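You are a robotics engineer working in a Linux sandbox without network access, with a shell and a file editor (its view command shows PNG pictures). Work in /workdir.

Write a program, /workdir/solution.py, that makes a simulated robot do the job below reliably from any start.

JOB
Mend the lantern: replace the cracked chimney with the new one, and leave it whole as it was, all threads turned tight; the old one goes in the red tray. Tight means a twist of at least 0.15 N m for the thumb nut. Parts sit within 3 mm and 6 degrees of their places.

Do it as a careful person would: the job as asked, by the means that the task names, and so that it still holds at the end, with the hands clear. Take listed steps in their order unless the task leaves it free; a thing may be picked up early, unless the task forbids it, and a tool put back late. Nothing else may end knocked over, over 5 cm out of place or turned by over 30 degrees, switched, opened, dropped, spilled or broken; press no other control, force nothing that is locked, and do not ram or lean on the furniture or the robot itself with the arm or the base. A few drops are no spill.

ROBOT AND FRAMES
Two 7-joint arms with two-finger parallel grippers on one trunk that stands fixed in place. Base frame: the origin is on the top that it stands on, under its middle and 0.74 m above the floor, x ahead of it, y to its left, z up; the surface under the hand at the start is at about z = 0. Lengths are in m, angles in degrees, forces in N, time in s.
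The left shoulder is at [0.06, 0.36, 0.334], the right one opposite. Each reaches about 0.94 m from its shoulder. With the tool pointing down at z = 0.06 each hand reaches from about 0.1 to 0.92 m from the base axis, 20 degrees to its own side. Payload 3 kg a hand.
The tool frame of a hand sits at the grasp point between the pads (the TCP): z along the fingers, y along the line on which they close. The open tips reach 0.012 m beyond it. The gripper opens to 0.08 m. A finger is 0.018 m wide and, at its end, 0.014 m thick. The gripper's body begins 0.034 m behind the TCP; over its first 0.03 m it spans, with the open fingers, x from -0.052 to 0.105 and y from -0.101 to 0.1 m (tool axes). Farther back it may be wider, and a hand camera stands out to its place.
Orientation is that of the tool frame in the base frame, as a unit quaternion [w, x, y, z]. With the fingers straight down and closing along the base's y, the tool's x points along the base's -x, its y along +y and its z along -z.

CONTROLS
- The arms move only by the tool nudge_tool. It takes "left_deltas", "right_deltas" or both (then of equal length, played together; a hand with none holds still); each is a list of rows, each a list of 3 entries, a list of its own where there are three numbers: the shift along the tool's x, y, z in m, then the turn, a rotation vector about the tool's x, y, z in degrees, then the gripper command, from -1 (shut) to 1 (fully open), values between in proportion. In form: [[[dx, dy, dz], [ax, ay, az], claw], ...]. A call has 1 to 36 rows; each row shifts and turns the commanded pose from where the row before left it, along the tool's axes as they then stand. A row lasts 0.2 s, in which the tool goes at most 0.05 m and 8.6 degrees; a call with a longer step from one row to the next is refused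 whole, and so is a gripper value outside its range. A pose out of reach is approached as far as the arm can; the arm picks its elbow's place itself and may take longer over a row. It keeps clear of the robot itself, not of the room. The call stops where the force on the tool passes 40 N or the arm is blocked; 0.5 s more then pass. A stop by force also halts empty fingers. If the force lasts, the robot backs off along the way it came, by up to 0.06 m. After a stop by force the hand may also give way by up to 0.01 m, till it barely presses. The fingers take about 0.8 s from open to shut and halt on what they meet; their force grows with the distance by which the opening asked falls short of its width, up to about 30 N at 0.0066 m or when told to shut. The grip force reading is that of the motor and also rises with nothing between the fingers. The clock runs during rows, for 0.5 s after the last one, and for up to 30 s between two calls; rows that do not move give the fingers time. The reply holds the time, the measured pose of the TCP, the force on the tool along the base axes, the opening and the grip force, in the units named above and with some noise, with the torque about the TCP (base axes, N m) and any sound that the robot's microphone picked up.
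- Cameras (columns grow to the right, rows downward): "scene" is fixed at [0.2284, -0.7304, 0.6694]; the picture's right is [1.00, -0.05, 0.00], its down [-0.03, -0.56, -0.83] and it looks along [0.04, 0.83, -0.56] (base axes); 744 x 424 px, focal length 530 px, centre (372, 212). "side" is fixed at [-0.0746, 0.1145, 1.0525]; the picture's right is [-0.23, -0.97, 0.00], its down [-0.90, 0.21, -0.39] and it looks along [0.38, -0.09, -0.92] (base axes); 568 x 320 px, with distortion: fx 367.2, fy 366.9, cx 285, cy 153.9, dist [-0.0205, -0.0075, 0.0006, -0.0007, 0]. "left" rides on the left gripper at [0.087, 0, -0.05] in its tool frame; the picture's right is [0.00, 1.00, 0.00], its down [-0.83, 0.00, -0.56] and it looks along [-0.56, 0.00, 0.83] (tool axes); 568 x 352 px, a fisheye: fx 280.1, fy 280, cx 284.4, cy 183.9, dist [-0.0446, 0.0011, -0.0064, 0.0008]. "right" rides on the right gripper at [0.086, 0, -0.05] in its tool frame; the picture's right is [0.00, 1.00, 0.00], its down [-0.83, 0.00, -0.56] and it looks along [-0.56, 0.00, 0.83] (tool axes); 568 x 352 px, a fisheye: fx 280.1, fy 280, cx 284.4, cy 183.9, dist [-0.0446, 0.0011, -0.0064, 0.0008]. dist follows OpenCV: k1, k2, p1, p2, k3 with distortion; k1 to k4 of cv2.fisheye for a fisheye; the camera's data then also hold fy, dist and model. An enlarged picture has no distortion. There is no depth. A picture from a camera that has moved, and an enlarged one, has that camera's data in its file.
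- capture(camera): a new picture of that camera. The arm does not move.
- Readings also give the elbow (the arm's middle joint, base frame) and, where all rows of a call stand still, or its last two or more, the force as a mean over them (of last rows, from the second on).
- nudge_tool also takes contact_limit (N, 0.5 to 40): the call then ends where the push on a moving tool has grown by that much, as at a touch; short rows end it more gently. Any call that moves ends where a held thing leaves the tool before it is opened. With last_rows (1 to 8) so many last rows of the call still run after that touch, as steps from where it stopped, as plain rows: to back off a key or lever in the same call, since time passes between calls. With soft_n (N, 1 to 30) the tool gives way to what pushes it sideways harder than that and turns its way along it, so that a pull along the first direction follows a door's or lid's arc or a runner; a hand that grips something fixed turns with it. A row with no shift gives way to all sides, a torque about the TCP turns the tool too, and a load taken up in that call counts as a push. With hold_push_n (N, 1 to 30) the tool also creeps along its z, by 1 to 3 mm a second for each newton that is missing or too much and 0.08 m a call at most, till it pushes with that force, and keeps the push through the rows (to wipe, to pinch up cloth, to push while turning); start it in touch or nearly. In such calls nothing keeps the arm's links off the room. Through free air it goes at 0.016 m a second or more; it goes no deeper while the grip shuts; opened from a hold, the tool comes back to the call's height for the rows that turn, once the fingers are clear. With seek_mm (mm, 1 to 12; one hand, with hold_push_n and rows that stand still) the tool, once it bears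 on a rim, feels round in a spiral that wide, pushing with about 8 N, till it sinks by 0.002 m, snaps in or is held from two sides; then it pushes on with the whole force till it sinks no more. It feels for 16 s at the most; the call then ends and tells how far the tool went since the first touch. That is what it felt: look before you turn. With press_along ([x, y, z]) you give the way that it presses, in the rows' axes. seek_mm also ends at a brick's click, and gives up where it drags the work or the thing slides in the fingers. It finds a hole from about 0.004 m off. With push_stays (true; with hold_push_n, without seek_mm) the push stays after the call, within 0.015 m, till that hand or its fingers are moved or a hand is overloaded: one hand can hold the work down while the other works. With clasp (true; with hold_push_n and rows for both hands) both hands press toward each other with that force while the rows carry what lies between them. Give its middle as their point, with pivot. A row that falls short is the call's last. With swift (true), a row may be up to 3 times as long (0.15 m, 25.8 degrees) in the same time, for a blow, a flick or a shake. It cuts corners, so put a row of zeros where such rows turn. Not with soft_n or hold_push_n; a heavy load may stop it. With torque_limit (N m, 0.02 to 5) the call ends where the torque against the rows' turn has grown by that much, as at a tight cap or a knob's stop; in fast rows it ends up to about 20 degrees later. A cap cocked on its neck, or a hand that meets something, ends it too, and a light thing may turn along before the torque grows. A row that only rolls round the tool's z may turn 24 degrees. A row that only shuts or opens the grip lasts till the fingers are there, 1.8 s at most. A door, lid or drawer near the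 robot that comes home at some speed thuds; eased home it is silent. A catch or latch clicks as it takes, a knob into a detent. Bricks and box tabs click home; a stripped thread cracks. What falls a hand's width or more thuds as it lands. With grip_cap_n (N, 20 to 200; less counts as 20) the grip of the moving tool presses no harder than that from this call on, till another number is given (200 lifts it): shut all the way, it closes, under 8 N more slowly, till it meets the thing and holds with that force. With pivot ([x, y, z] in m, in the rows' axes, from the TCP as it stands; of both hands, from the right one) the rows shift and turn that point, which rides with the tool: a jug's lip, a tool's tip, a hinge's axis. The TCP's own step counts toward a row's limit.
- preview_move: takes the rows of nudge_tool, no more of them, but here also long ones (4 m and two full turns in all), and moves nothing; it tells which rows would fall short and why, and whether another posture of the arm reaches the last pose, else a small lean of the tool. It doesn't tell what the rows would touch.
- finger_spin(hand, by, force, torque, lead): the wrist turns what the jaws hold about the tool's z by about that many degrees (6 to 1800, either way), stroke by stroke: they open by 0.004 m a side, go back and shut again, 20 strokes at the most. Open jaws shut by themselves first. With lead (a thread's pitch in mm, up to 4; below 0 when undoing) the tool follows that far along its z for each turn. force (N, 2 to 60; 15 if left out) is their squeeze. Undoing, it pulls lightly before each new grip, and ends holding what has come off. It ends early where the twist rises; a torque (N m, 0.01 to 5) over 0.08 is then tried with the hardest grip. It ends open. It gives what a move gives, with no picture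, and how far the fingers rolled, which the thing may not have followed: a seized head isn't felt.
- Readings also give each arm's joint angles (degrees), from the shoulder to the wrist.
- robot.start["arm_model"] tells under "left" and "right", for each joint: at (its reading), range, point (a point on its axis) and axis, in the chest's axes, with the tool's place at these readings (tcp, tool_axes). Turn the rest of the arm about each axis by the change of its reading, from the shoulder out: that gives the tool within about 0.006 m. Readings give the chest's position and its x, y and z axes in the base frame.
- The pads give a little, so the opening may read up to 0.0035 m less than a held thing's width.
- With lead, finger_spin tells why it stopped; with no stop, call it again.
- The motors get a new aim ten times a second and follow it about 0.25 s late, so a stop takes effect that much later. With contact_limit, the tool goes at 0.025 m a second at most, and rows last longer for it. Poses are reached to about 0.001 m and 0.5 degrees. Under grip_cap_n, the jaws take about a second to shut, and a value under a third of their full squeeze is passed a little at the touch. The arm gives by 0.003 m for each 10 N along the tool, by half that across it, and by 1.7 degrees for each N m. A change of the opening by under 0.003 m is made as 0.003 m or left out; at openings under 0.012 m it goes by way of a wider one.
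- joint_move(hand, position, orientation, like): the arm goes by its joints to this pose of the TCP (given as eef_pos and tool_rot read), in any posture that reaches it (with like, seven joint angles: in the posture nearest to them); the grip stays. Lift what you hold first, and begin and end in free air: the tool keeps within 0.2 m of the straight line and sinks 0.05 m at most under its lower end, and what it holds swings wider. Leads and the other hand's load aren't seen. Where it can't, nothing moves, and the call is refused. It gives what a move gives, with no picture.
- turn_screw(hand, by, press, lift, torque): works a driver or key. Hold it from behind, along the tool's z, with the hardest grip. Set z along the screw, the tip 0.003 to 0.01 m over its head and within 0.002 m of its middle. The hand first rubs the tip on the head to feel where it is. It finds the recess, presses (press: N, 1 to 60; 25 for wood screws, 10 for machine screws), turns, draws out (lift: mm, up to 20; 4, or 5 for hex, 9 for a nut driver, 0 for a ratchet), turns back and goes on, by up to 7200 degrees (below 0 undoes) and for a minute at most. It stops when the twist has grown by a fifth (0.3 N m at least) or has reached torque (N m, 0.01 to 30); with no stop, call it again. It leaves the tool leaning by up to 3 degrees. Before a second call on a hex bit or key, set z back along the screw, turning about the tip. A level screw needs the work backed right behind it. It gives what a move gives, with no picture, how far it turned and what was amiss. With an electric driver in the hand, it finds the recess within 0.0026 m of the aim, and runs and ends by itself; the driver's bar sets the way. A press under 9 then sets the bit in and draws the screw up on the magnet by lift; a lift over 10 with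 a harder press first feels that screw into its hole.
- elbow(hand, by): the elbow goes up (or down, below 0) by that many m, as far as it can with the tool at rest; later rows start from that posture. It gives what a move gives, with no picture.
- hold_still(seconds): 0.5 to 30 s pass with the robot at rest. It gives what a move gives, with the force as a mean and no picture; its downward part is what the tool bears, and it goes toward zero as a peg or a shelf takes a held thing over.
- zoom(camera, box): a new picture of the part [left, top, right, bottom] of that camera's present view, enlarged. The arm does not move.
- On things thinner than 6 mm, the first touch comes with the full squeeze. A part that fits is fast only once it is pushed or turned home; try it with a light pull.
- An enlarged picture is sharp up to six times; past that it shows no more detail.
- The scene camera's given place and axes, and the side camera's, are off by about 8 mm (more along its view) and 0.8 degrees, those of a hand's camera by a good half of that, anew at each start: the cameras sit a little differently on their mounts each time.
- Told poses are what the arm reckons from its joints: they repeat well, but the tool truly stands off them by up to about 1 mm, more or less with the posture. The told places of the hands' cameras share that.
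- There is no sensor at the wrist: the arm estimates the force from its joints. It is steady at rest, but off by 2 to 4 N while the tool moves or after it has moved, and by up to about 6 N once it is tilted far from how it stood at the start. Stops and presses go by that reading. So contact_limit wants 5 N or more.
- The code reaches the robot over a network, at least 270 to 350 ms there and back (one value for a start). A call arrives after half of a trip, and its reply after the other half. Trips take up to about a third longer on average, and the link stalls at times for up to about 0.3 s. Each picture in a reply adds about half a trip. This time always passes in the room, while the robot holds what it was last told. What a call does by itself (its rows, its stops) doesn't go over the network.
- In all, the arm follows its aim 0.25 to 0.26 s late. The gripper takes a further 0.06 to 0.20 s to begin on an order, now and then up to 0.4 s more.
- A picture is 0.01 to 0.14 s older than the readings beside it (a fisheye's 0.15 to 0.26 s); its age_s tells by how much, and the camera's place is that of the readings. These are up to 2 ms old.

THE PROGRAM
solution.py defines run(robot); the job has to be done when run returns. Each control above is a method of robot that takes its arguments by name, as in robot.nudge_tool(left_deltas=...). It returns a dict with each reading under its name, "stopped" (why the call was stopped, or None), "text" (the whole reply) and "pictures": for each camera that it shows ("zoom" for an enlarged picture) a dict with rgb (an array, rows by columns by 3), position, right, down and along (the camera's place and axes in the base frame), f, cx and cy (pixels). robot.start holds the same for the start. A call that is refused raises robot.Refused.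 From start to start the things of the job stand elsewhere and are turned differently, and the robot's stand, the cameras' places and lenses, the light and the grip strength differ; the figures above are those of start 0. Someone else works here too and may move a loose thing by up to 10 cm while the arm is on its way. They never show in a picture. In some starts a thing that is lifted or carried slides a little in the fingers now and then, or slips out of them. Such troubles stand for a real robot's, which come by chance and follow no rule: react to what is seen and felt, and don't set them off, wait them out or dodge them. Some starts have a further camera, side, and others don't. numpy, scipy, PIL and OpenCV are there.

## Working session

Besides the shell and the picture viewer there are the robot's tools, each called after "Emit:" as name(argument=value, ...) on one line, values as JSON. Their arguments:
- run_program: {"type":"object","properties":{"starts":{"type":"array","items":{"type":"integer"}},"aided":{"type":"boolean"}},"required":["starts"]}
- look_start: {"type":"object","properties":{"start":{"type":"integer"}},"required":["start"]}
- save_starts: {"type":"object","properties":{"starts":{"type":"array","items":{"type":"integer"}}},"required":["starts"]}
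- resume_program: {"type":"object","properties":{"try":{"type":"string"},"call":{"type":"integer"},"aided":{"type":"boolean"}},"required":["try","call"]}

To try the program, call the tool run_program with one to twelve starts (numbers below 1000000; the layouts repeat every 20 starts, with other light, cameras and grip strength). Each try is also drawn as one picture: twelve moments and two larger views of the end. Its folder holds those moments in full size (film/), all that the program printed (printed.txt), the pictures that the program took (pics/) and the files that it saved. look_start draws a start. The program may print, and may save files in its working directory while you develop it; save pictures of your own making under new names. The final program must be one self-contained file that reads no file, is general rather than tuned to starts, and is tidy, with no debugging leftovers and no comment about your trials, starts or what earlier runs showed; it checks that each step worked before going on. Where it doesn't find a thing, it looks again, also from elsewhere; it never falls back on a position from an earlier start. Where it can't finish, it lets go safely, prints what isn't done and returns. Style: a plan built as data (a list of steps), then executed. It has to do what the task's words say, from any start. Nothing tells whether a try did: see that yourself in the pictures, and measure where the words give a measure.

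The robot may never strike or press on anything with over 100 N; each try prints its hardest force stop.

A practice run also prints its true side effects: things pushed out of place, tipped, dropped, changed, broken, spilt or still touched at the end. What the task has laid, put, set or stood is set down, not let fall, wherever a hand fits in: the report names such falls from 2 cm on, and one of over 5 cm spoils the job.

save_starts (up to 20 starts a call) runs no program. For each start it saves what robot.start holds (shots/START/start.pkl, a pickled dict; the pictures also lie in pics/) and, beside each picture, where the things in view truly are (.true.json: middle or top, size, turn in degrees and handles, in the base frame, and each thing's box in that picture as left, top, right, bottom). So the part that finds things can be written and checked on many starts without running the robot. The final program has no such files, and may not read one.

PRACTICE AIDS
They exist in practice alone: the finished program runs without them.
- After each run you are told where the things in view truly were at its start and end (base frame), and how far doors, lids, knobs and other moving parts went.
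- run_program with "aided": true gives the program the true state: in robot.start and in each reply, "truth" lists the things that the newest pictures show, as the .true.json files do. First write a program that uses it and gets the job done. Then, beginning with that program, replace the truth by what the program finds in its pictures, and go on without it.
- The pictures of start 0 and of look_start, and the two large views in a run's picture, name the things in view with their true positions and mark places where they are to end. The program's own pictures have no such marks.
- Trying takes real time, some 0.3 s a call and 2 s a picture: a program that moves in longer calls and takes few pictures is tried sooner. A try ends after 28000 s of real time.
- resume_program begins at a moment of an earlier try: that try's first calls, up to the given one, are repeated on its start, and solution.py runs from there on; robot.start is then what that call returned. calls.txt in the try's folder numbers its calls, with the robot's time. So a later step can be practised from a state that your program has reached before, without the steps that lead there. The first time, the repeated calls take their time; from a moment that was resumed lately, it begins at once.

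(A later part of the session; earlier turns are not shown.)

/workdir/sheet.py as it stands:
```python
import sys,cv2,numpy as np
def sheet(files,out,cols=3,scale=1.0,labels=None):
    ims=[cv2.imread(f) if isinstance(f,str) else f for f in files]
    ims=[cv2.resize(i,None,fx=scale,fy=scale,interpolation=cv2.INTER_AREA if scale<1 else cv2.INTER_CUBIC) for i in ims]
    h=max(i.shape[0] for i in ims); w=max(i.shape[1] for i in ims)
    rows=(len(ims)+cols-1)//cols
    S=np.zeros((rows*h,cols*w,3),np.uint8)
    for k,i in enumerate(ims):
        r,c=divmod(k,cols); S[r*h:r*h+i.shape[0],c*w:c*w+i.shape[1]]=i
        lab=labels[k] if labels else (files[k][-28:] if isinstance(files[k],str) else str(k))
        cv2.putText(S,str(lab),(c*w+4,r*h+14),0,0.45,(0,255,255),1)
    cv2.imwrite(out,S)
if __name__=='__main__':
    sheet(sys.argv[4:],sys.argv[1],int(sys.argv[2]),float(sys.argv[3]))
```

Emit:
run_program(starts=[20,25,21], aided=true)

```text
start 20: the program ran to its end; ended at 455 s after 231 calls; force stops 0; side effects: lant nut1 is still touched; picture: runs/019_start20/film.png
truly, at the start (base frame, m): lantern foot middle [0.21, 0.037, 0.077], turned -95.0 degrees; new chimney middle [0.341, -0.267, 0.067], turned -102.0 degrees; lantern hood middle [0.21, 0.037, 0.179], turned -95.0 degrees; thumb nut middle [0.214, 0.092, 0.153], turned -95.0 degrees; thumb nut middle [0.205, -0.019, 0.153], turned -95.0 degrees; cracked chimney middle [0.21, 0.037, 0.08], turned -95.0 degrees; red tray top [0.363, 0.279, 0.005], turned -105.0 degrees; lantern leaflet middle [0.595, -0.075, 0.133], turned -93.0 degrees; red tray middle [0.363, 0.279, 0.015], turned -105.0 degrees; spares tray middle [0.318, -0.231, 0.006], turned -102.0 degrees
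truly, at the end (base frame, m): lantern foot middle [0.205, 0.035, 0.077], turned -98.0 degrees; new chimney middle [0.341, -0.267, 0.067], turned -102.0 degrees; lantern hood middle [0.205, 0.035, 0.179], turned -98.0 degrees; thumb nut middle [0.213, 0.09, 0.153], turned -98.0 degrees; thumb nut middle [0.55, 0.5, 0.293], turned -133.0 degrees; cracked chimney middle [0.204, 0.035, 0.08], turned -99.0 degrees; red tray top [0.363, 0.279, 0.005], turned -105.0 degrees; blender plug middle [0.733, 0.72, 0.28], turned -90.0 degrees; blender cord middle [0.704, 0.736, 0.205]; blender speed dial middle [0.497, 0.8, 0.27], turned to 0.0 degrees (shut 0.0, open 120.0); blender middle [0.59, 0.8, 0.26], turned -90.0 degrees; breakfast plate middle [0.345, 0.78, 0.196], turned 0.0 degrees; red tray middle [0.363, 0.279, 0.015], turned -105.0 degrees
truly, parts that move: blender speed dial turns from 0 (shut) to 120 (open) degrees: 0 at the start, 0 to 0 on the way, 0 at the end
unscrew the first thumb nut and lay it aside: the left hand's nut rests 4 mm off its height
unscrew the first thumb nut and lay it aside: the left hand's nut rests 4 mm off its height
unscrew the first thumb nut and lay it aside: the left hand's nut rests 4 mm off its height
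unscrew the first thumb nut and lay it aside: the left hand's nut rests 4 mm off its height
unscrew the first thumb nut and lay it aside: the left hand's nut rests 4 mm off its height
Not done: unscrew the first thumb nut and lay it aside; calibrate the right hand's camera; unscrew the second thumb nut and lay it aside; take off the hood and lay it aside; stand the cracked chimney in the red tray; seat the new chimney in the lantern; put the hood back on; start the first thumb nut on its stud; screw the first thumb nut down; turn the first thumb nut tight; start the second thumb nut on its stud; screw the second thumb nut down; turn the second thumb nut tight; take the hands clear.

start 25: the program ran to its end; ended at 444 s after 243 calls; force stops 0; side effects: lant nut0 is still touched; picture: runs/019_start25/film.png
truly, at the start (base frame, m): lantern foot middle [0.471, 0.141, 0.077], turned 162.0 degrees; new chimney middle [0.172, -0.012, 0.067], turned -180.0 degrees; lantern hood middle [0.471, 0.141, 0.179], turned 162.0 degrees; thumb nut middle [0.524, 0.124, 0.153], turned 162.0 degrees; thumb nut middle [0.417, 0.159, 0.153], turned 162.0 degrees; cracked chimney middle [0.471, 0.141, 0.08], turned 162.0 degrees; red tray top [0.727, 0.002, 0.005], turned -173.0 degrees; red tray middle [0.727, 0.002, 0.015], turned -173.0 degrees; lantern leaflet middle [0.383, -0.244, 0.133], turned -166.0 degrees
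truly, at the end (base frame, m): lantern foot middle [0.471, 0.14, 0.077], turned 161.0 degrees; new chimney middle [0.172, -0.012, 0.067], turned -180.0 degrees; lantern hood middle [0.471, 0.14, 0.179], turned 161.0 degrees; thumb nut middle [0.309, 0.17, 0.291], turned 8.0 degrees; thumb nut middle [0.418, 0.158, 0.153], turned 161.0 degrees; cracked chimney middle [0.471, 0.139, 0.08], turned 161.0 degrees; red tray top [0.727, 0.002, 0.005], turned -173.0 degrees; spares tray middle [0.202, 0.018, 0.006], turned -180.0 degrees; lantern leaflet middle [0.383, -0.244, 0.133], turned -166.0 degrees
unscrew the first thumb nut and lay it aside: the left hand's nut is not seen where it should be
unscrew the first thumb nut and lay it aside: the left hand's nut rests 5 mm off its height
unscrew the first thumb nut and lay it aside: the left hand's nut rests 5 mm off its height
unscrew the first thumb nut and lay it aside: the left hand's nut rests 5 mm off its height
unscrew the first thumb nut and lay it aside: the left hand's nut rests 5 mm off its height
Not done: unscrew the first thumb nut and lay it aside; calibrate the right hand's camera; unscrew the second thumb nut and lay it aside; take off the hood and lay it aside; stand the cracked chimney in the red tray; seat the new chimney in the lantern; put the hood back on; start the first thumb nut on its stud; screw the first thumb nut down; turn the first thumb nut tight; start the second thumb nut on its stud; screw the second thumb nut down; turn the second thumb nut tight; take the hands clear.

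start 21: the program ran to its end; ended at 985 s after 544 calls; force stops 0; side effects: none; picture: runs/019_start21/film.png
truly, at the start (base frame, m): lantern foot middle [0.403, 0.015, 0.077], turned 72.0 degrees; new chimney middle [0.4, 0.274, 0.067], turned 94.0 degrees; lantern hood middle [0.403, 0.015, 0.179], turned 72.0 degrees; thumb nut middle [0.385, -0.039, 0.153], turned 72.0 degrees; thumb nut middle [0.42, 0.068, 0.153], turned 72.0 degrees; cracked chimney middle [0.403, 0.015, 0.08], turned 72.0 degrees; red tray top [0.415, -0.243, 0.005], turned 91.0 degrees; red tray middle [0.415, -0.243, 0.015], turned 91.0 degrees; spares tray middle [0.432, 0.247, 0.006], turned 94.0 degrees; lantern leaflet middle [0.192, -0.058, 0.133], turned 85.0 degrees
truly, at the end (base frame, m): lantern foot middle [0.401, 0.016, 0.077], turned 74.0 degrees; new chimney middle [0.437, 0.303, 0.037], turned -180.0 degrees; lantern hood middle [0.622, -0.399, 0.037], turned 41.0 degrees; thumb nut middle [0.692, 0.276, 0.007], turned 37.0 degrees; thumb nut middle [0.67, -0.069, 0.007], turned 118.0 degrees; cracked chimney middle [0.416, -0.242, 0.067], turned 99.0 degrees; red tray top [0.415, -0.243, 0.005], turned 91.0 degrees; spares tray middle [0.432, 0.246, 0.006], turned 94.0 degrees
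unscrew the first thumb nut and lay it aside: the bare stud is not seen where it should be
unscrew the first thumb nut and lay it aside: the left hand's nut rests 9 mm off its height
unscrew the first thumb nut and lay it aside: the left hand's nut rests 10 mm off its height
unscrew the first thumb nut and lay it aside: the left arm was stopped: stopped in row 5 (left hand): the held thing left the tool; the commanded pose is now the measured one
seat the new chimney in the lantern: the new chimney is not seen where it should be
seat the new chimney in the lantern: the new chimney rests 8 mm off its height
seat the new chimney in the lantern: the new chimney rests 9 mm off its height
seat the new chimney in the lantern: the new chimney rests 9 mm off its height
seat the new chimney in the lantern: the new chimney rests 8 mm off its height
Not done: seat the new chimney in the lantern; put the hood back on; start the first thumb nut on its stud; screw the first thumb nut down; turn the first thumb nut tight; start the second thumb nut on its stud; screw the second thumb nut down; turn the second thumb nut tight; take the hands clear.
```

```bash
cd /workdir && cut -c1-230 runs/019_start20/log.txt | sed -n '1,42p'; echo ...; cut -c1-230 runs/019_start20/log.txt | grep -n -B22 -A8 -m1 TROUBLE
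```

```text
   0    0.0 ===== find the lantern, the new chimney and the red tray
   1    3.1 nudge l 12  [399.9, 400.4, 449.6] y-90.2 j7=-83.1 F [0.5, -1.3, -0.8] Tz 0.19 gap 0.08 0.2  {"left joints allow a turn about the tool's z of": [180.0, -280.0]} 
   2    6.4 nudge r 12  [399.7, -399.3, 449.8] y90.0 j7=-83.6 F [1.7, 2.0, -0.2] Tz 0.09 gap 0.08 0.0  {"right joints allow a turn about the tool's z of": [280.0, -180.0]} 
   6    6.4    SCAN LANTERN [1, 2, 3, 4] [215.0, 40.0, 142.0, 90.0]:0.73 [217.5, 90.0, 142.0, 90.0]:0.44 [212.5, -10.0, 142.0, 90.0]:0.41
   6    6.4    SCAN TRAY [1, 2, 3, 4] [370.0, 287.5, 0.0, 70.0]:0.91 [362.5, 237.5, 0.0, 80.0]:0.59 [387.5, 335.0, 0.0, 70.0]:0.53
   6    6.4    SCAN CHIMNEY [1, 2, 3, 4] [347.5, -262.5, 5.0, 0.0]:0.53 [512.5, -162.5, 5.0, 0.0]:0.11 [592.5, 160.0, 5.0, 0.0]:0.11
   6    6.4 ===== calibrate the left hand's camera
   7   12.9 nudge l 1  [400.1, 400.4, 449.6] y-89.9 j7=-82.8 F [-0.2, -0.7, -1.0] Tz 0.15 gap 0.0317 0.0  {"left joints allow a turn about the tool's z of": [180.0, -280.0]} 
   8   16.1 nudge l 11  [214.3, 40.3, 379.7] y-109.0 j7=-55.5 F [-0.9, 1.0, -0.2] Tz 0.21 gap 0.0317 0.0  {"left joints allow a turn about the tool's z of": [220.0, -210.0]} 
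   9   16.1    SCAN LANTERN [5] [207.5, 40.0, 142.0, 80.0]:0.61 [197.5, -10.0, 142.0, 80.0]:0.39 [212.5, 90.0, 142.0, 80.0]:0.33
  10   18.1 nudge l 2  [207.8, 39.9, 302.0] y-110.2 j7=-56.0 F [-0.1, -0.7, 0.6] Tz -0.01 gap 0.0317 0.1  {"left joints allow a turn about the tool's z of": [220.0, -210.0]} 
  11   19.1 nudge l 1  [207.5, 40.3, 289.7] y-110.2 j7=-56.0 F [-0.4, -1.1, 0.2] Tz -0.02 gap 0.0317 0.1  {"left joints allow a turn about the tool's z of": [210.0, -210.0]} 
  12   19.1    FIT hood pics [6] q=0.67 [209.8, 35.7, 145.8, 85.1, 0.0, 0.0] moved [2.3, -4.3, 3.8, 5.1] err [-0.2, -1.3, 3.8] 0 tilt 0.0
  13   20.9 nudge l 1  [210.1, 35.4, 290.3] y-110.2 j7=-55.8 F [-1.3, -0.6, -0.7] Tz 0.03 gap 0.0317 0.1  {"left joints allow a turn about the tool's z of": [210.0, -210.0]} 
  14   20.9    FIT hood pics [7] q=0.78 [209.6, 35.8, 145.5, 85.1, -0.4, 0.2] moved [-0.2, 0.2, -0.3, -0.0] err [-0.4, -1.2, 3.5] 0 tilt 0.0
  15   24.7 nudge l 12  [210.2, 34.6, 289.9] y-20.1 j7=23.7 F [-1.4, 0.3, -1.7] Tz 0.11 gap 0.0317 0.0  {"left joints allow a turn about the tool's z of": [300.0, -120.0]} 
  16   24.7    FIT hood pics [8] q=0.79 [212.0, 38.3, 146.2, 84.9, 0.1, 0.6] moved [2.0, 3.7, 0.4, -0.2] err [2.0, 1.3, 4.2] -0 tilt 0.0
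  17   27.4 nudge l 6  [254.7, 58.4, 359.6] y-65.6 j7=-21.1 F [-0.8, -1.4, -2.1] Tz 0.1 gap 0.0317 0.1  {"left joints allow a turn about the tool's z of": [260.0, -180.0]} 
  18   27.4    FIT hood pics [9] q=0.87 [208.6, 37.0, 145.0, 85.0, 0.3, 0.1] moved [-0.6, -0.5, -0.8, 0.0] err [-1.4, -0.0, 3.0] -0 tilt 0.0
  19   32.4 nudge l 17  [209.3, 37.3, 289.5] y159.6 j7=-135.8 F [-1.5, -0.1, -0.9] Tz 0.35 gap 0.0317 0.0  {"left joints allow a turn about the tool's z of": [120.0, -300.0]} 
  20   32.4    FIT hood pics [10] q=0.76 [209.6, 37.3, 146.5, 85.2, 0.2, -0.1] moved [0.5, -0.2, 0.7, 0.1] err [-0.4, 0.3, 4.5] 0 tilt 0.0
  21   35.1 nudge l 6  [209.6, 37.0, 269.8] y-155.0 j7=-94.8 F [-2.2, 0.0, -0.8] Tz 0.33 gap 0.0317 0.1  {"left joints allow a turn about the tool's z of": [170.0, -250.0]} 
  22   35.1    FIT hood pics [11] q=0.81 [209.7, 37.5, 146.2, 85.0, 0.0, -0.2] moved [0.5, 0.1, 0.4, -0.0] err [-0.3, 0.5, 4.2] -0 tilt 0.0
  22   35.1 ===== unscrew the first thumb nut and lay it aside
  23   36.8 nudge l 1  [209.5, 37.4, 302.2] y-155.3 j7=-95.1 F [-0.1, 0.0, -1.4] Tz -0.04 gap 0.0317 0.0  {"left joints allow a turn about the tool's z of": [170.0, -250.0]} 
  24   38.9 nudge l 6  [209.4, 37.9, 380.1] y-110.0 j7=-55.1 F [-1.7, 0.1, -0.7] Tz -0.14 gap 0.0317 0.0  {"left joints allow a turn about the tool's z of": [220.0, -210.0]} 
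  25   38.9    SCAN LANTERN [12] [206.8, 39.9, 142.0, 80.0]:0.65 [199.3, -10.1, 142.0, 80.0]:0.40 [214.3, 89.9, 142.0, 80.0]:0.35
  26   40.8 nudge l 2  [206.8, 39.6, 301.7] y-110.2 j7=-55.3 F [-2.1, -0.5, 0.5] Tz 0.1 gap 0.0317 0.0  {"left joints allow a turn about the tool's z of": [220.0, -210.0]} 
  27   41.8 nudge l 1  [206.9, 40.0, 289.9] y-110.2 j7=-55.3 F [-1.5, -0.8, 0.4] Tz 0.15 gap 0.0317 0.0  {"left joints allow a turn about the tool's z of": [210.0, -210.0]} 
  28   41.8    FIT hood pics [13] q=0.81 [209.3, 37.1, 145.6, 85.1, 0.0, 0.0] moved [2.5, -2.8, 3.6, 5.1] err [-0.7, 0.1, 3.6] 0 tilt 0.0
  29   44.9 nudge l 8  [204.5, -18.8, 289.7] y-49.8 j7=5.2 F [-0.8, 0.0, -0.8] Tz -0.09 gap 0.0317 0.1  {"left joints allow a turn about the tool's z of": [230.0, -140.0]} 
  30   45.9 nudge l 1  [204.6, -19.0, 287.3] y-50.1 j7=5.0 F [-1.6, 0.0, 0.4] Tz 0.15 gap 0.0317 0.1  {"left joints allow a turn about the tool's z of": [230.0, -140.0]} 
  31   50.8 nudge l 10 {'contact_limit': 9} [203.9, -18.3, 187.7] y-50.1 j7=9.0 F [-2.2, -0.1, -0.8] Tz 0.3 gap 0.0317 0.0  {"left joints allow a turn about the tool's z of": [220.0, -140.0]} 
  32   50.8    FIT nut pics [14] q=0.93 [204.7, -19.1, 149.8, 0.0, 0.0, 0.0] moved [0.2, -0.4, 0.8, 0.0] err [-0.3, -0.1, 3.8] -85 tilt 0.0
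  34   53.7 nudge l 4  [204.2, -18.7, 188.1] y-140.5 j7=-77.8 F [-0.8, -0.2, -1.6] Tz 0.02 gap 0.0317 0.1  {"left joints allow a turn about the tool's z of": [130.0, -230.0]} 
  35   53.7    FIT nut pics [15, 16] q=0.88 [204.5, -18.6, 150.1, 0.0, 0.0, 0.0] moved [-0.2, 0.4, 0.2, 0.0] err [-0.5, 0.4, 4.1] -85 tilt 0.0
  36   55.4 nudge l 1  [204.3, -18.6, 188.2] y-139.5 j7=-76.9 F [-0.7, -0.1, -0.9] Tz 0.11 gap 0.0317 0.0  {"left joints allow a turn about the tool's z of": [140.0, -230.0]} 
  37   56.4 nudge l 1  [204.3, -18.6, 188.2] y-139.5 j7=-76.9 F [-0.7, -0.2, -0.9] Tz 0.1 gap 0.0317 0.0  {"left joints allow a turn about the tool's z of": [130.0, -230.0]} 
  38   57.5 nudge l 1  [205.5, -18.2, 187.2] y-140.0 j7=-77.4 F [-1.2, -0.1, -1.1] Tz 0.15 gap 0.0317 0.0  {"left joints allow a turn about the tool's z of": [130.0, -230.0]} 
  39   58.6 nudge l 1  [204.4, -18.3, 188.2] y-140.0 j7=-77.3 F [-0.4, -0.7, -1.2] Tz 0.03 gap 0.0317 0.1  {"left joints allow a turn about the tool's z of": [130.0, -230.0]} 
  40   60.4 nudge l 3 {'contact_limit': 9} [204.5, -19.1, 165.3] y-140.0 j7=-75.6 F [-0.7, -0.4, -0.8] Tz 0.09 gap 0.0317 0.1  {"left joints allow a turn about the tool's z of": [130.0, -230.0]} 
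  41   61.4 nudge l 1  [204.4, -19.1, 165.5] y-140.0 j7=-75.6 F [-0.7, -0.4, -0.9] Tz 0.1 gap 0.0317 0.1  {"left joints allow a turn about the tool's z of": [130.0, -230.0]} 
...
121- 132  223.8 nudge l 1  [197.2, -20.2, 171.3] y-139.7 j7=-74.4 F [0.7, -1.2, 0.0] Tz 0.1 gap 0.0326 0.1  {"left joints allow a turn about the tool's z of": [140.0, -230.0]} 
122- 133  224.8 nudge l 1  [196.6, -19.4, 171.3] y-139.7 j7=-74.5 F [0.5, -1.3, -0.4] Tz 0.07 gap 0.0326 0.1  {"left joints allow a turn about the tool's z of": [140.0, -230.0]} 
123- 134  225.9 nudge l 1  [196.6, -19.4, 171.3] y-139.7 j7=-74.5 F [0.5, -1.3, -0.4] Tz 0.05 gap 0.0326 0.1  {"left joints allow a turn about the tool's z of": [140.0, -230.0]} 
124- 135  233.0 nudge l 24 {'grip_cap_n': 200} [197.5, -19.4, 171.3] y-49.9 j7=12.1 F [-0.5, -0.3, -2.4] Tz 0.26 gap 0.0317 0.1  {"left joints allow a turn about the tool's z of": [230.0, -140.0]} 
125- 137  235.2 nudge l 4  [197.7, -19.5, 170.9] y-140.0 j7=-75.5 F [-1.3, -1.0, -1.3] Tz 0.08 gap 0.0317 0.0  {"left joints allow a turn about the tool's z of": [140.0, -230.0]} 
126- 138  235.2    FIT nut pics [41, 42] q=0.74 [196.9, -19.6, 156.3, 0.0, 0.0, 0.0] moved [0.0, 0.0, -0.4, 0.0] err [-0.1, 0.4, 4.3] -89 tilt 0.0
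127- 139  236.8 nudge l 1  [196.6, -19.8, 171.9] y-139.5 j7=-74.1 F [-1.3, -1.2, -2.1] Tz -0.08 gap 0.0317 0.0  {"left joints allow a turn about the tool's z of": [140.0, -230.0]} 
128- 140  237.9 nudge l 1  [196.7, -19.4, 171.4] y-139.5 j7=-75.0 F [-1.6, -1.5, -2.1] Tz 0.02 gap 0.0317 0.1  {"left joints allow a turn about the tool's z of": [140.0, -230.0]} 
129- 141  239.3 nudge l 1 {'grip_cap_n': 200} [196.8, -19.7, 171.5] y-139.5 j7=-75.0 F [-1.1, -2.7, -1.7] Tz 0.03 gap 0.0227 30.2  {"left joints allow a turn about the tool's z of": [140.0, -230.0]} 
130- 142  242.0 nudge l 9  [196.6, -19.4, 196.5] y-139.5 j7=-76.5 F [-0.5, -1.6, -3.2] Tz -0.02 gap 0.0227 30.0  {"left joints allow a turn about the tool's z of": [140.0, -230.0]} 
131- 143  242.0    FIT stud pics [43] q=0.50 [195.7, -18.9, 146.0, 0.0, 0.0, 0.0] moved [-1.1, 0.7, 0.0, 0.0] err [-1.5, 1.6, 0.0] -82 tilt 0.0
132- 144  244.1 nudge l 3  [196.7, -19.1, 305.6] y-139.5 j7=-78.9 F [-1.2, -0.9, -4.1] Tz -0.01 gap 0.0227 30.0  {"left joints allow a turn about the tool's z of": [140.0, -230.0]} 
133- 145  247.9 nudge l 14  [469.2, 451.7, 303.0] y-32.6 j7=-44.0 F [-1.0, 0.3, -0.7] Tz 0.05 gap 0.0227 29.8  {"left joints allow a turn about the tool's z of": [210.0, -170.0]} 
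134- 146  247.9    FIT nut pics [44] q=0.95 [469.7, 451.2, 287.8, 106.9, 0.0, 0.0] moved [0.6, -0.5, 0.1, 0.0] err [-0.3, 0.2, 3.8] 90 tilt 0.0
135- 147  249.6 nudge l 1  [470.1, 449.6, 305.5] y-32.7 j7=-43.4 F [-1.1, 0.9, -1.1] Tz 0.03 gap 0.0227 30.3  {"left joints allow a turn about the tool's z of": [210.0, -170.0]} 
136- 148  250.6 nudge l 1  [469.4, 451.1, 305.1] y-32.6 j7=-44.0 F [-0.7, 0.1, -0.6] Tz 0.07 gap 0.0227 29.7  {"left joints allow a turn about the tool's z of": [210.0, -210.0]} 
137- 149  251.6 nudge l 1  [469.4, 450.9, 289.9] y-32.6 j7=-44.0 F [-1.7, 0.1, -1.7] Tz 0.21 gap 0.0227 30.0  {"left joints allow a turn about the tool's z of": [210.0, -170.0]} 
138- 150  263.0 nudge l 27 {'contact_limit': 9} [469.6, 450.2, 27.5] y-32.6 j7=-49.7 F [-1.5, -1.6, 0.8] Tz 0.12 gap 0.0227 29.9  {"left joints allow a turn about the tool's z of": [210.0, -210.0]} 
139- 151  264.1 nudge l 1  [469.6, 450.1, 27.3] y-32.6 j7=-48.8 F [-1.1, -1.5, 0.7] Tz 0.11 gap 0.0227 30.0  {"left joints allow a turn about the tool's z of": [210.0, -210.0]} 
140- 152  265.1 nudge l 1  [469.3, 450.7, 27.2] y-32.6 j7=-48.7 F [-1.2, -1.7, -0.3] Tz 0.09 gap 0.0227 29.3  {"left joints allow a turn about the tool's z of": [210.0, -210.0]} 
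141- 153  266.2 nudge l 1  [469.6, 450.7, 27.0] y-32.6 j7=-49.7 F [-0.4, -1.8, -0.4] Tz 0.04 gap 0.0227 30.2  {"left joints allow a turn about the tool's z of": [210.0, -210.0]} 
142- 154  268.3 nudge l 9 {'contact_limit': 5} [469.1, 450.8, 19.3] y-32.6 j7=-49.8 F [-0.7, -2.6, 0.3] Tz 0.13 gap 0.0227 30.3 stopped in row 6 (left hand): the force on the tool changed by as much as was asked; the commanded pose no
143: 154  268.3 TROUBLE the left hand's nut rests 4 mm off its height
144- 155  270.8 nudge l 8  [469.4, 450.7, 305.2] y-32.6 j7=-43.8 F [-0.9, -1.1, -1.9] Tz 0.04 gap 0.0227 30.1  {"left joints allow a turn about the tool's z of": [210.0, -170.0]} 
145- 156  273.3 nudge l 4  [610.4, 431.1, 305.0] y-37.6 j7=-45.0 F [-1.2, -1.6, 0.6] Tz 0.0 gap 0.0227 29.8  {"left joints allow a turn about the tool's z of": [160.0, -160.0]} 
146- 157  273.3    FIT nut pics [45] q=0.93 [611.0, 430.7, 289.7, 101.9, 0.0, 0.0] moved [0.1, 0.2, -0.2, 0.0] err [-0.0, -0.3, 3.7] -89 tilt 0.0
147- 158  275.7 nudge l 1  [609.9, 429.5, 305.6] y-37.6 j7=-44.9 F [-0.3, -1.2, 0.4] Tz 0.05 gap 0.0227 30.4  {"left joints allow a turn about the tool's z of": [160.0, -160.0]} 
148- 159  276.8 nudge l 1  [609.3, 430.8, 304.5] y-38.1 j7=-45.6 F [-0.5, -1.0, -1.0] Tz 0.03 gap 0.0227 29.7  {"left joints allow a turn about the tool's z of": [160.0, -160.0]} 
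149- 160  277.8 nudge l 1  [609.5, 430.4, 289.3] y-38.0 j7=-45.6 F [-0.5, -2.2, -0.1] Tz 0.12 gap 0.0227 29.8  {"left joints allow a turn about the tool's z of": [160.0, -160.0]} 
150- 161  289.4 nudge l 27 {'contact_limit': 9} [608.5, 429.8, 27.1] y-38.0 j7=-46.7 F [-2.2, -0.5, -0.4] Tz 0.3 gap 0.0227 30.0  {"left joints allow a turn about the tool's z of": [200.0, -200.0]} 
151- 162  290.4 nudge l 1  [609.2, 430.6, 27.2] y-37.4 j7=-46.3 F [-1.6, -0.2, -0.7] Tz 0.31 gap 0.0227 29.9  {"left joints allow a turn about the tool's z of": [200.0, -200.0]} 
```

```bash
cd /workdir && cat > lg.sh <<'E'
#!/bin/bash
# lg.sh run from to  (call numbers)
awk -v a=$2 -v b=$3 '$1>=a && $1<=b' runs/$1/log.txt | sed -E 's/\{"(left|right) joints allow[^}]*\}//; s/; the commanded pose is now the measured one//; s/stopped in row/STOP/; s/the force on the tool changed by as much as was asked/touch/; s/\{.contact_limit.: ([0-9]+)\}/cl\1/; s/\{.grip_cap_n.: ([0-9]+)\}/cap\1/; s/, /,/g; s/ +/ /g; s/,0\.0,0\.0\]/]/g; s/nudge //' | cut -c1-${4:-170}
E
chmod +x lg.sh; for r in 019_start25 019_start21; do grep -n TROUBLE runs/$r/log.txt | cut -c1-110; done; grep -h "FIT nut" runs/019_start20/log.txt | head -16 | cut -c1-170
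```

```text
49:  48   71.3 TROUBLE the left hand's nut is not seen where it should be
166: 177  289.6 TROUBLE the left hand's nut rests 5 mm off its height
178: 188  315.2 TROUBLE the left hand's nut rests 5 mm off its height
190: 199  340.6 TROUBLE the left hand's nut rests 5 mm off its height
201: 209  365.4 TROUBLE the left hand's nut rests 5 mm off its height
213: 220  391.2 TROUBLE the left hand's nut rests 5 mm off its height
224: 230  414.6 TROUBLE the left hand's nut rests 5 mm off its height
237: 242  441.4 TROUBLE the left hand's nut rests 6 mm off its height
139: 150  253.0 TROUBLE the bare stud is not seen where it should be
151: 161  278.0 TROUBLE the left hand's nut rests 9 mm off its height
164: 173  305.2 TROUBLE the left hand's nut rests 10 mm off its height
167: 175  310.0 TROUBLE the left arm was stopped: stopped in row 5 (left hand): the held thing left the tool; 
412: 429  756.4 TROUBLE the new chimney is not seen where it should be
420: 436  766.6 TROUBLE the new chimney is not seen where it should be
432: 447  785.9 TROUBLE the new chimney is not seen where it should be
463: 477  841.4 TROUBLE the new chimney rests 8 mm off its height
480: 493  871.0 TROUBLE the new chimney rests 9 mm off its height
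493: 505  896.0 TROUBLE the new chimney rests 9 mm off its height
508: 519  923.8 TROUBLE the new chimney rests 8 mm off its height
520: 530  950.3 TROUBLE the new chimney rests 11 mm off its height
532: 541  976.5 TROUBLE the new chimney rests 10 mm off its height
535: 543  983.3 TROUBLE the left arm was stopped: stopped in row 15 (left hand): the held thing left the tool;
  32   50.8    FIT nut pics [14] q=0.93 [204.7, -19.1, 149.8, 0.0, 0.0, 0.0] moved [0.2, -0.4, 0.8, 0.0] err [-0.3, -0.1, 3.8] -85 tilt 0.0
  35   53.7    FIT nut pics [15, 16] q=0.88 [204.5, -18.6, 150.1, 0.0, 0.0, 0.0] moved [-0.2, 0.4, 0.2, 0.0] err [-0.5, 0.4, 4.1] -85 tilt 0.0
  48   73.6    FIT nut pics [17, 18] q=0.86 [203.8, -18.6, 151.0, 0.0, 0.0, 0.0] moved [-0.7, 0.0, 0.4, 0.0] err [-1.2, 0.4, 5.0] -85 tilt 0.0
  56   87.4    FIT nut pics [19, 20] q=0.91 [202.7, -19.0, 151.3, 0.0, 0.0, 0.0] moved [-1.1, -0.4, -0.2, 0.0] err [-0.3, 1.0, 4.3] -85 tilt 0.0
  64  101.1    FIT nut pics [21, 22] q=0.84 [201.5, -19.1, 151.7, 0.0, 0.0, 0.0] moved [-1.2, -0.2, -0.0, 0.0] err [-0.5, 0.9, 4.7] -85 tilt 0.0
  70  112.8    FIT nut pics [23, 24] q=0.83 [200.8, -19.1, 152.4, 0.0, 0.0, 0.0] moved [-0.7, 0.0, 0.2, 0.0] err [-1.2, 0.9, 4.4] -85 tilt 0.0
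  78  126.5    FIT nut pics [25, 26] q=0.73 [200.7, -19.0, 153.0, 0.0, 0.0, 0.0] moved [-0.1, 0.1, 0.0, 0.0] err [-0.3, 1.0, 4.0] -85 tilt 0.0
  82  136.3    FIT nut pics [27, 28] q=0.72 [200.4, -19.4, 153.1, 0.0, 0.0, 0.0] moved [-0.3, -0.4, -0.4, 0.0] err [-0.6, 0.6, 4.1] -86 tilt 0.0
  90  150.4    FIT nut pics [29, 30] q=0.86 [199.7, -19.2, 154.0, 0.0, 0.0, 0.0] moved [-0.7, 0.3, 0.4, 0.0] err [-0.3, 0.8, 4.0] -86 tilt 0.0
  98  164.5    FIT nut pics [31, 32] q=0.59 [199.4, -19.2, 154.3, 0.0, 0.0, 0.0] moved [-0.2, -0.1, -0.2, 0.0] err [-0.6, 0.8, 4.3] -86 tilt 0.0
 106  178.7    FIT nut pics [33, 34] q=0.56 [199.3, -19.1, 154.7, 0.0, 0.0, 0.0] moved [-0.2, 0.1, -0.0, 0.0] err [-0.7, 0.9, 3.7] -87 tilt 0.0
 114  193.0    FIT nut pics [35, 36] q=0.90 [198.5, -19.7, 155.3, 0.0, 0.0, 0.0] moved [-0.8, -0.6, 0.0, 0.0] err [-0.5, 0.3, 4.3] -86 tilt 0.0
 122  206.7    FIT nut pics [37, 38] q=0.62 [197.4, -19.3, 156.0, 0.0, 0.0, 0.0] moved [-1.0, 0.4, 0.3, 0.0] err [-0.6, 0.7, 4.0] -87 tilt 0.0
 130  221.0    FIT nut pics [39, 40] q=0.89 [196.9, -19.6, 156.2, 0.0, 0.0, 0.0] moved [-0.6, -0.3, -0.3, 0.0] err [-1.1, 0.4, 4.2] -87 tilt 0.0
 138  235.2    FIT nut pics [41, 42] q=0.74 [196.9, -19.6, 156.3, 0.0, 0.0, 0.0] moved [0.0, 0.0, -0.4, 0.0] err [-0.1, 0.4, 4.3] -89 tilt 0.0
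 146  247.9    FIT nut pics [44] q=0.95 [469.7, 451.2, 287.8, 106.9, 0.0, 0.0] moved [0.6, -0.5, 0.1, 0.0] err [-0.3, 0.2, 3.8] 90 tilt 0.0
```

```bash
cd /workdir && ./lg.sh 019_start21 139 192; echo; ./lg.sh 019_start21 420 447; ./lg.sh 019_start21 538 544
```

```text
 139 235.0 l 1 [385.7,-42.0,176.8] y-153.4 j7=-98.4 F [-0.5,-0.1,0.7] Tz 0.02 gap 0.0319 0.0 
 140 242.0 l 24 cap200 [386.1,-41.7,176.1] y-63.8 j7=-10.0 F [-2.8,-1.0,-0.4] Tz 0.01 gap 0.0319 0.0 
 142 244.2 l 4 [385.8,-41.6,176.4] y-154.0 j7=-99.8 F [-1.2,-1.0,0.3] Tz 0.03 gap 0.0319 0.0 
 143 244.2 FIT nut pics [41,42] q=0.96 [385.4,-41.8,160.9,0.0] moved [-0.0,-0.1,-0.9,0.0] err [0.4,0.2,8.9] -73 tilt 0.0
 144 245.9 l 1 [385.9,-41.7,176.3] y-153.5 j7=-98.3 F [-1.7,-1.7,0.7] Tz 0.01 gap 0.0319 0.0 
 145 246.9 l 1 [384.9,-42.2,175.1] y-153.5 j7=-98.1 F [-1.5,-2.1,0.3] Tz 0.01 gap 0.0319 0.1 
 146 248.0 l 1 [384.9,-41.9,176.5] y-154.0 j7=-99.0 F [-1.6,-2.5,0.2] Tz -0.02 gap 0.0319 0.1 
 147 249.0 l 1 [386.1,-41.7,176.2] y-154.0 j7=-99.1 F [-1.6,-2.8,0.4] Tz 0.0 gap 0.0319 0.0 
 148 250.3 l 1 cap200 [385.9,-41.4,176.1] y-154.0 j7=-99.1 F [-2.1,-2.3,0.4] Tz 0.02 gap 0.0221 36.0 
 149 253.0 l 9 [385.9,-41.2,200.7] y-154.0 j7=-100.6 F [-1.0,-2.3,0.2] Tz -0.02 gap 0.0221 35.6 
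 150 253.0 FIT stud pics [43] q=0.28 [385.1,-41.2,146.0,0.0] moved [-0.3,0.6] err [0.6,-0.1,0.0] -75 tilt 0.0
 150 253.0 TROUBLE the bare stud is not seen where it should be
 151 255.0 l 3 [385.3,-40.5,305.2] y-154.0 j7=-104.6 F [-0.4,-1.5,1.9] Tz 0.11 gap 0.0221 35.7 
 152 257.9 l 9 [660.6,110.5,305.0] y-82.6 j7=-58.1 F [-0.5,-3.2,0.1] Tz 0.07 gap 0.0221 36.0 
 153 257.9 FIT nut pics [44] q=0.82 [661.0,109.1,289.5,71.4] moved [0.2,-0.8,-0.2,0.0] err [1.0,0.1,9.5] -72 tilt 0.0
 154 259.5 l 1 [659.3,111.2,305.5] y-82.6 j7=-58.4 F [0.3,-3.4,-0.1] Tz 0.13 gap 0.0221 36.2 
 155 260.6 l 1 [659.6,111.2,290.6] y-82.6 j7=-58.3 F [-1.1,-2.1,-0.3] Tz -0.02 gap 0.0221 36.4 
 156 271.9 l 27 cl9 [658.1,111.9,27.1] y-82.6 j7=-55.6 F [-1.6,-2.0,-0.1] Tz 0.07 gap 0.0221 35.7 
 157 273.1 l 1 [659.1,111.0,27.3] y-82.7 j7=-54.9 F [-1.6,-2.6,-0.6] Tz 0.06 gap 0.0221 35.8 
 158 274.1 l 1 [660.0,111.1,28.0] y-82.6 j7=-55.6 F [-1.6,-2.6,-0.6] Tz -0.17 gap 0.0221 36.2 
 159 275.1 l 1 [659.7,112.2,26.7] y-82.6 j7=-55.3 F [-0.9,-2.9,-0.7] Tz -0.14 gap 0.0221 36.0 
 160 276.3 l 1 [659.5,111.1,27.8] y-82.6 j7=-55.2 F [-1.1,-2.8,-0.5] Tz 0.0 gap 0.0221 35.5 
 161 278.0 l 9 cl5 [659.8,110.8,24.1] y-82.6 j7=-55.2 F [-0.6,-2.4,0.4] Tz 0.08 gap 0.0221 35.7 STOP 4 (left hand): touch; the commanded pose now lies on the row's line,a
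 161 278.0 TROUBLE the left hand's nut rests 9 mm off its height
 162 280.5 l 8 [658.4,111.1,306.0] y-82.6 j7=-57.7 F [-2.1,-2.8,0.5] Tz -0.04 gap 0.0221 35.9 
 163 283.6 l 7 [648.4,389.5,304.8] y-42.1 j7=-45.4 F [-1.2,0.1,0.4] Tz 0.09 gap 0.0221 35.9 
 164 283.6 FIT nut pics [45] q=0.82 [649.4,388.8,290.4,111.9] moved [-0.3,0.1,1.1,0.0] err [0.4,-0.2,9.4] -71 tilt 0.0
 165 286.0 l 1 [648.8,392.0,305.6] y-42.1 j7=-45.7 F [-0.4,-0.5,0.3] Tz 0.18 gap 0.0221 36.0 
 166 287.0 l 1 [649.3,390.0,305.7] y-42.1 j7=-45.1 F [-0.2,-0.3,0.7] Tz 0.12 gap 0.0221 36.3 
 167 288.1 l 1 [649.5,390.2,290.4] y-42.1 j7=-45.1 F [-0.9,-1.7,0.7] Tz -0.06 gap 0.0221 36.5 
 168 299.4 l 27 cl9 [647.6,391.8,26.8] y-42.1 j7=-46.8 F [1.5,-2.1,1.0] Tz 0.02 gap 0.0221 36.2 
 169 300.5 l 1 [648.9,390.1,26.5] y-42.2 j7=-47.1 F [1.2,-2.3,0.7] Tz -0.14 gap 0.0221 35.9 
 170 301.5 l 1 [649.5,391.0,26.5] y-42.1 j7=-47.2 F [1.2,-2.2,0.9] Tz -0.09 gap 0.0221 36.1 
 171 302.6 l 1 [648.6,390.9,26.3] y-41.6 j7=-46.2 F [1.0,-1.9,-0.3] Tz -0.05 gap 0.0221 36.2 
 172 303.7 l 1 [649.6,390.8,26.0] y-42.2 j7=-47.2 F [0.6,-1.5,-0.3] Tz 0.03 gap 0.0221 36.0 
 173 305.2 l 9 cl5 [649.7,390.9,24.1] y-42.1 j7=-47.1 F [0.5,-1.6,0.7] Tz -0.03 gap 0.0221 35.9 STOP 3 (left hand): touch; the commanded pose now lies on the row's line,a
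 173 305.2 TROUBLE the left hand's nut rests 10 mm off its height
 174 307.9 l 8 [649.3,390.4,304.2] y-42.1 j7=-45.2 F [0.0,-1.6,0.4] Tz -0.19 gap 0.0221 36.3 
 175 310.0 l 5 [689.8,279.1,304.2] y-7.5 j7=-0.2 F [-0.4,-1.6,-0.2] Tz -0.01 gap 0.0 27.8 STOP 5 (left hand): the held thing left the tool 
 175 310.0 TROUBLE the left arm was stopped: STOP 5 (left hand): the held thing left the tool
 176 311.2 l 1 [689.5,279.1,304.2] y-7.5 j7=-0.3 F [-0.4,-1.4,0.0] Tz -0.03 gap 0.012 0.1 
 177 313.2 l 6 [691.6,278.9,302.4] y-52.5 j7=-44.2 F [-1.6,-1.6,1.4] Tz 0.01 gap 0.012 0.1 
 178 313.2 SCAN NUT [46] [691.0,276.5]:0.14 [693.5,401.5]:0.14 [768.5,416.5]:0.09
 179 314.9 l 1 [691.2,279.1,301.9] y-52.2 j7=-44.0 F [-1.4,-1.2,1.1] Tz -0.02 gap 0.012 0.0 
 180 314.9 SCAN NUT [47] [691.0,276.5]:0.17 [696.0,404.0]:0.14 [771.0,416.5]:0.09
 181 318.1 l 9 [691.2,279.4,301.5] y17.9 j7=24.5 F [0.4,-1.5,-0.4] Tz -0.03 gap 0.012 0.0 
 182 318.1 SCAN NUT [48] [693.5,276.5]:0.43 [788.5,349.0]:0.07 [756.0,291.5]:0.06
 183 319.7 l 1 [693.4,276.8,301.8] y17.7 j7=24.6 F [-0.1,-1.7,0.0] Tz 0.02 gap 0.012 0.1 
 184 320.8 l 1 [693.5,276.6,286.6] y17.7 j7=24.5 F [-1.2,-2.4,0.5] Tz 0.07 gap 0.012 0.1 
 185 330.7 l 23 cl9 [693.7,276.5,59.7] y17.7 j7=23.8 F [-0.1,-1.0,1.7] Tz 0.04 gap 0.012 0.0 
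 186 330.7 FIT nut pics [49] q=0.32 [688.5,275.7,-1.4,146.5] moved [-5.0,-0.8,-1.4,0.0] err [-3.5,-0.3,-1.4] -70 tilt 0.0
 186 330.7 ===== calibrate the right hand's camera
 187 333.5 l 7 [693.1,276.8,302.8] y17.7 j7=24.6 F [-1.7,-2.8,-1.0] Tz -0.11 gap 0.012 0.0 
 188 337.2 l 14 [399.9,400.4,448.8] y-90.0 j7=-87.6 F [-0.8,-1.9,1.4] Tz 0.1 gap 0.012 0.1 
 189 338.8 r 1 [399.9,-400.0,449.6] y90.0 j7=-84.5 F [-1.0,0.9,0.4] Tz 0.02 gap 0.0314 0.1 
 190 342.0 r 11 [402.4,15.1,389.9] y92.3 j7=-46.6 F [0.4,0.1,-0.1] Tz 0.25 gap 0.0314 0.1 
 191 342.0 SCAN LANTERN [50] [400.4,17.1,151.5,80.0]:0.60 [420.4,114.6,151.5,0.0]:0.41 [392.9,-32.9,151.5,80.0]:0.40
 192 345.2 r 8 [400.6,17.3,302.2] y152.8 j7=-105.7 F [0.1,-0.5,-0.4] Tz 0.17 gap 0.0314 0.0 

 420 743.0 r 6 [416.4,-242.4,194.9] y63.6 j7=-41.7 F [1.2,-0.9,0.1] Tz 0.04 gap 0.0798 0.1 
 421 743.0 FIT top_rim pics [105] q=0.70 [415.1,-242.4,7.7,24.9] moved [0.5,-0.3,2.7,0.0] err [-0.9,-0.4,2.7] -74 tilt 0.0
 421 743.0 ===== seat the new chimney in the lantern
 422 745.0 r 3 [416.3,-242.1,302.7] y63.5 j7=-41.1 F [-0.9,0.4,0.0] Tz -0.02 gap 0.0798 0.1 
 423 747.4 r 6 [399.5,-401.1,450.5] y89.9 j7=-80.1 F [0.7,-0.4,-0.7] Tz 0.17 gap 0.0798 0.0 
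 424 749.2 l 5 [392.4,267.3,301.7] y-60.2 j7=-46.5 F [0.2,-1.9,-0.3] Tz 0.07 gap 0.012 0.1 
 425 749.2 SCAN CHIMNEY [106] [402.5,270.0,5.0,0.0]:0.54 [287.5,150.0,5.0,0.0]:0.16 [445.0,237.5,5.0,0.0]:0.13
 426 750.8 l 1 [403.1,269.6,302.3] y-59.4 j7=-46.4 F [-2.1,-2.5,-1.0] Tz 0.02 gap 0.012 0.1 
 427 751.9 l 1 [403.0,269.6,287.0] y-59.4 j7=-46.4 F [-1.9,-2.2,1.2] Tz 0.07 gap 0.012 0.0 
 428 756.4 l 10 cl9 [402.2,269.2,194.8] y-59.4 j7=-46.2 F [-1.0,-1.6,0.9] Tz 0.02 gap 0.012 0.1 
 429 756.4 FIT top_rim pics [107] q=0.24 [402.5,272.0,6.8,0.0] moved [0.0,2.0,1.8,0.0] err [2.5,-2.0,1.8] 86 tilt 0.0
 429 756.4 TROUBLE the new chimney is not seen where it should be
 430 758.5 l 3 [403.1,270.0,302.2] y-59.4 j7=-46.3 F [-0.2,-2.2,-0.4] Tz -0.14 gap 0.012 0.2 
 431 759.5 l 1 [392.3,267.9,302.3] y-60.4 j7=-46.6 F [-0.8,-1.1,0.8] Tz 0.02 gap 0.012 0.1 
 432 759.5 SCAN CHIMNEY [108] [402.5,272.5,5.0,0.0]:0.53 [287.5,150.0,5.0,0.0]:0.16 [445.0,237.5,5.0,0.0]:0.13
 433 761.1 l 1 [403.1,273.0,302.3] y-59.0 j7=-46.2 F [-1.3,-0.8,1.0] Tz -0.09 gap 0.012 0.1 
 434 762.1 l 1 [403.0,272.4,286.8] y-59.0 j7=-46.2 F [-1.0,-0.7,0.7] Tz 0.05 gap 0.012 0.0 
 435 766.6 l 10 cl9 [402.9,272.6,195.1] y-59.0 j7=-46.1 F [-0.3,-2.9,1.1] Tz 0.03 gap 0.012 0.2 
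 436 766.6 FIT top_rim pics [109] q=0.23 [403.3,268.3,8.8,0.0] moved [0.8,-4.2,3.8,0.0] err [3.3,-5.7,3.8] 86 tilt 0.0
 436 766.6 TROUBLE the new chimney is not seen where it should be
 437 768.7 l 3 [402.5,272.2,303.2] y-59.0 j7=-45.9 F [-0.5,-1.3,0.1] Tz 0.04 gap 0.012 0.1 
 438 771.3 l 9 [393.3,267.8,301.8] y9.9 j7=15.8 F [-1.1,0.7,0.4] Tz 0.02 gap 0.012 0.2 
 439 771.3 SCAN CHIMNEY [110] [405.0,275.0,5.0,0.0]:0.57 [460.0,270.0,5.0,0.0]:0.13 [390.0,222.5,5.0,0.0]:0.09
 440 773.0 l 1 [405.7,275.1,302.0] y11.5 j7=16.4 F [-2.2,-0.8,1.1] Tz -0.07 gap 0.012 0.0 
 441 774.0 l 1 [405.0,274.7,287.3] y11.5 j7=16.4 F [-2.2,-1.4,0.2] Tz -0.03 gap 0.012 0.1 
 442 778.5 l 10 cl9 [405.7,274.3,194.8] y11.5 j7=17.3 F [-1.3,-0.3,1.7] Tz -0.1 gap 0.012 0.1 
 443 778.5 FIT top_rim pics [111] q=0.39 [402.5,276.6,9.2,0.0] moved [-2.5,1.6,4.2,0.0] err [2.5,2.6,4.2] 86 tilt 0.0
 444 780.7 l 1 [405.6,274.3,194.9] y11.5 j7=17.3 F [-1.7,-0.2,1.7] Tz -0.12 gap 0.0795 0.1 
 445 781.9 l 1 [403.0,275.8,195.0] y11.5 j7=17.0 F [-0.6,-1.0,1.4] Tz -0.07 gap 0.0795 0.0 
 446 785.9 l 8 cl9 [402.9,275.8,118.6] y11.5 j7=20.9 F [0.3,0.5,0.1] Tz 0.08 gap 0.0795 0.1 
 447 785.9 FIT top_rim pics [112] q=0.30 [403.8,275.2,10.4,0.0] moved [1.3,-1.4,1.2,0.0] err [3.8,1.2,5.4] 86 tilt 0.0
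 447 785.9 TROUBLE the new chimney is not seen where it should be
 538 972.7 l 1 [603.8,201.7,131.6] y-61.3 j7=-41.9 F [-0.7,-2.0,-2.1] Tz 0.07 gap 0.0563 21.4 
 539 973.7 l 1 [602.9,201.5,131.0] y-61.4 j7=-41.9 F [0.0,-1.5,-2.1] Tz 0.06 gap 0.0563 20.9 
 540 974.8 l 1 [603.0,201.5,131.6] y-61.8 j7=-41.8 F [-0.4,-1.6,-1.7] Tz 0.01 gap 0.0563 21.3 
 541 976.5 l 8 cl5 [604.4,201.4,129.3] y-61.8 j7=-41.7 F [-0.1,-2.2,0.1] Tz 0.05 gap 0.0563 20.8 STOP 4 (left hand): touch; the commanded pose now lies on the row's line,
 541 976.5 TROUBLE the new chimney rests 10 mm off its height
 542 979.0 l 8 [601.9,202.0,409.5] y-61.8 j7=-45.4 F [-0.4,-2.1,-1.0] Tz -0.13 gap 0.0563 21.4 
 543 983.3 l 15 [430.3,416.4,408.1] y52.3 j7=40.8 F [-1.3,-2.3,-1.3] Tz -0.06 gap 0.0269 0.1 STOP 15 (left hand): the held thing left the tool 
 543 983.3 TROUBLE the left arm was stopped: STOP 15 (left hand): the held thing left the tool
 544 984.7 l 1 [430.3,416.5,408.0] y52.3 j7=40.8 F [-1.0,-2.2,-1.4] Tz -0.03 gap 0.0389 0.1 
```

```bash
cd /workdir && ls runs/019_start21/film | head -20; ls runs/019_start21/pics/*.png | tail -3; python3 - <<'E'
import glob,cv2
from sheet import sheet
fs=sorted(glob.glob('runs/019_start21/pics/*.png'))
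f=lambda c:[x for x in fs if int(x.split('/')[-1].split('_')[0])==c][0]
print([x[-14:] for x in fs[46:56]])
sheet([f(c) for c in(150,178,182,186,429)]+[sorted(glob.glob('runs/019_start21/film/*'))[-1]],'v/a.png',3,0.8)
E
```

```text
00_0s.png
01_35s.png
02_75s.png
03_104s.png
04_148s.png
05_228s.png
06_320s.png
07_454s.png
08_629s.png
09_740s.png
10_868s.png
11_985s.png
runs/019_start21/pics/566_zoom.png
runs/019_start21/pics/574_zoom.png
runs/019_start21/pics/585_zoom.png
['s/178_zoom.png', 's/182_zoom.png', 's/194_zoom.png', 's/210_left.png', 's/212_left.png', 's/214_left.png', 's/219_zoom.png', '/225_right.png', 's/228_zoom.png', 's/230_zoom.png']Traceback (most recent call last):
  File "<stdin>", line 6, in <module>
  File "<stdin>", line 4, in <lambda>
IndexError: list index out of range
```

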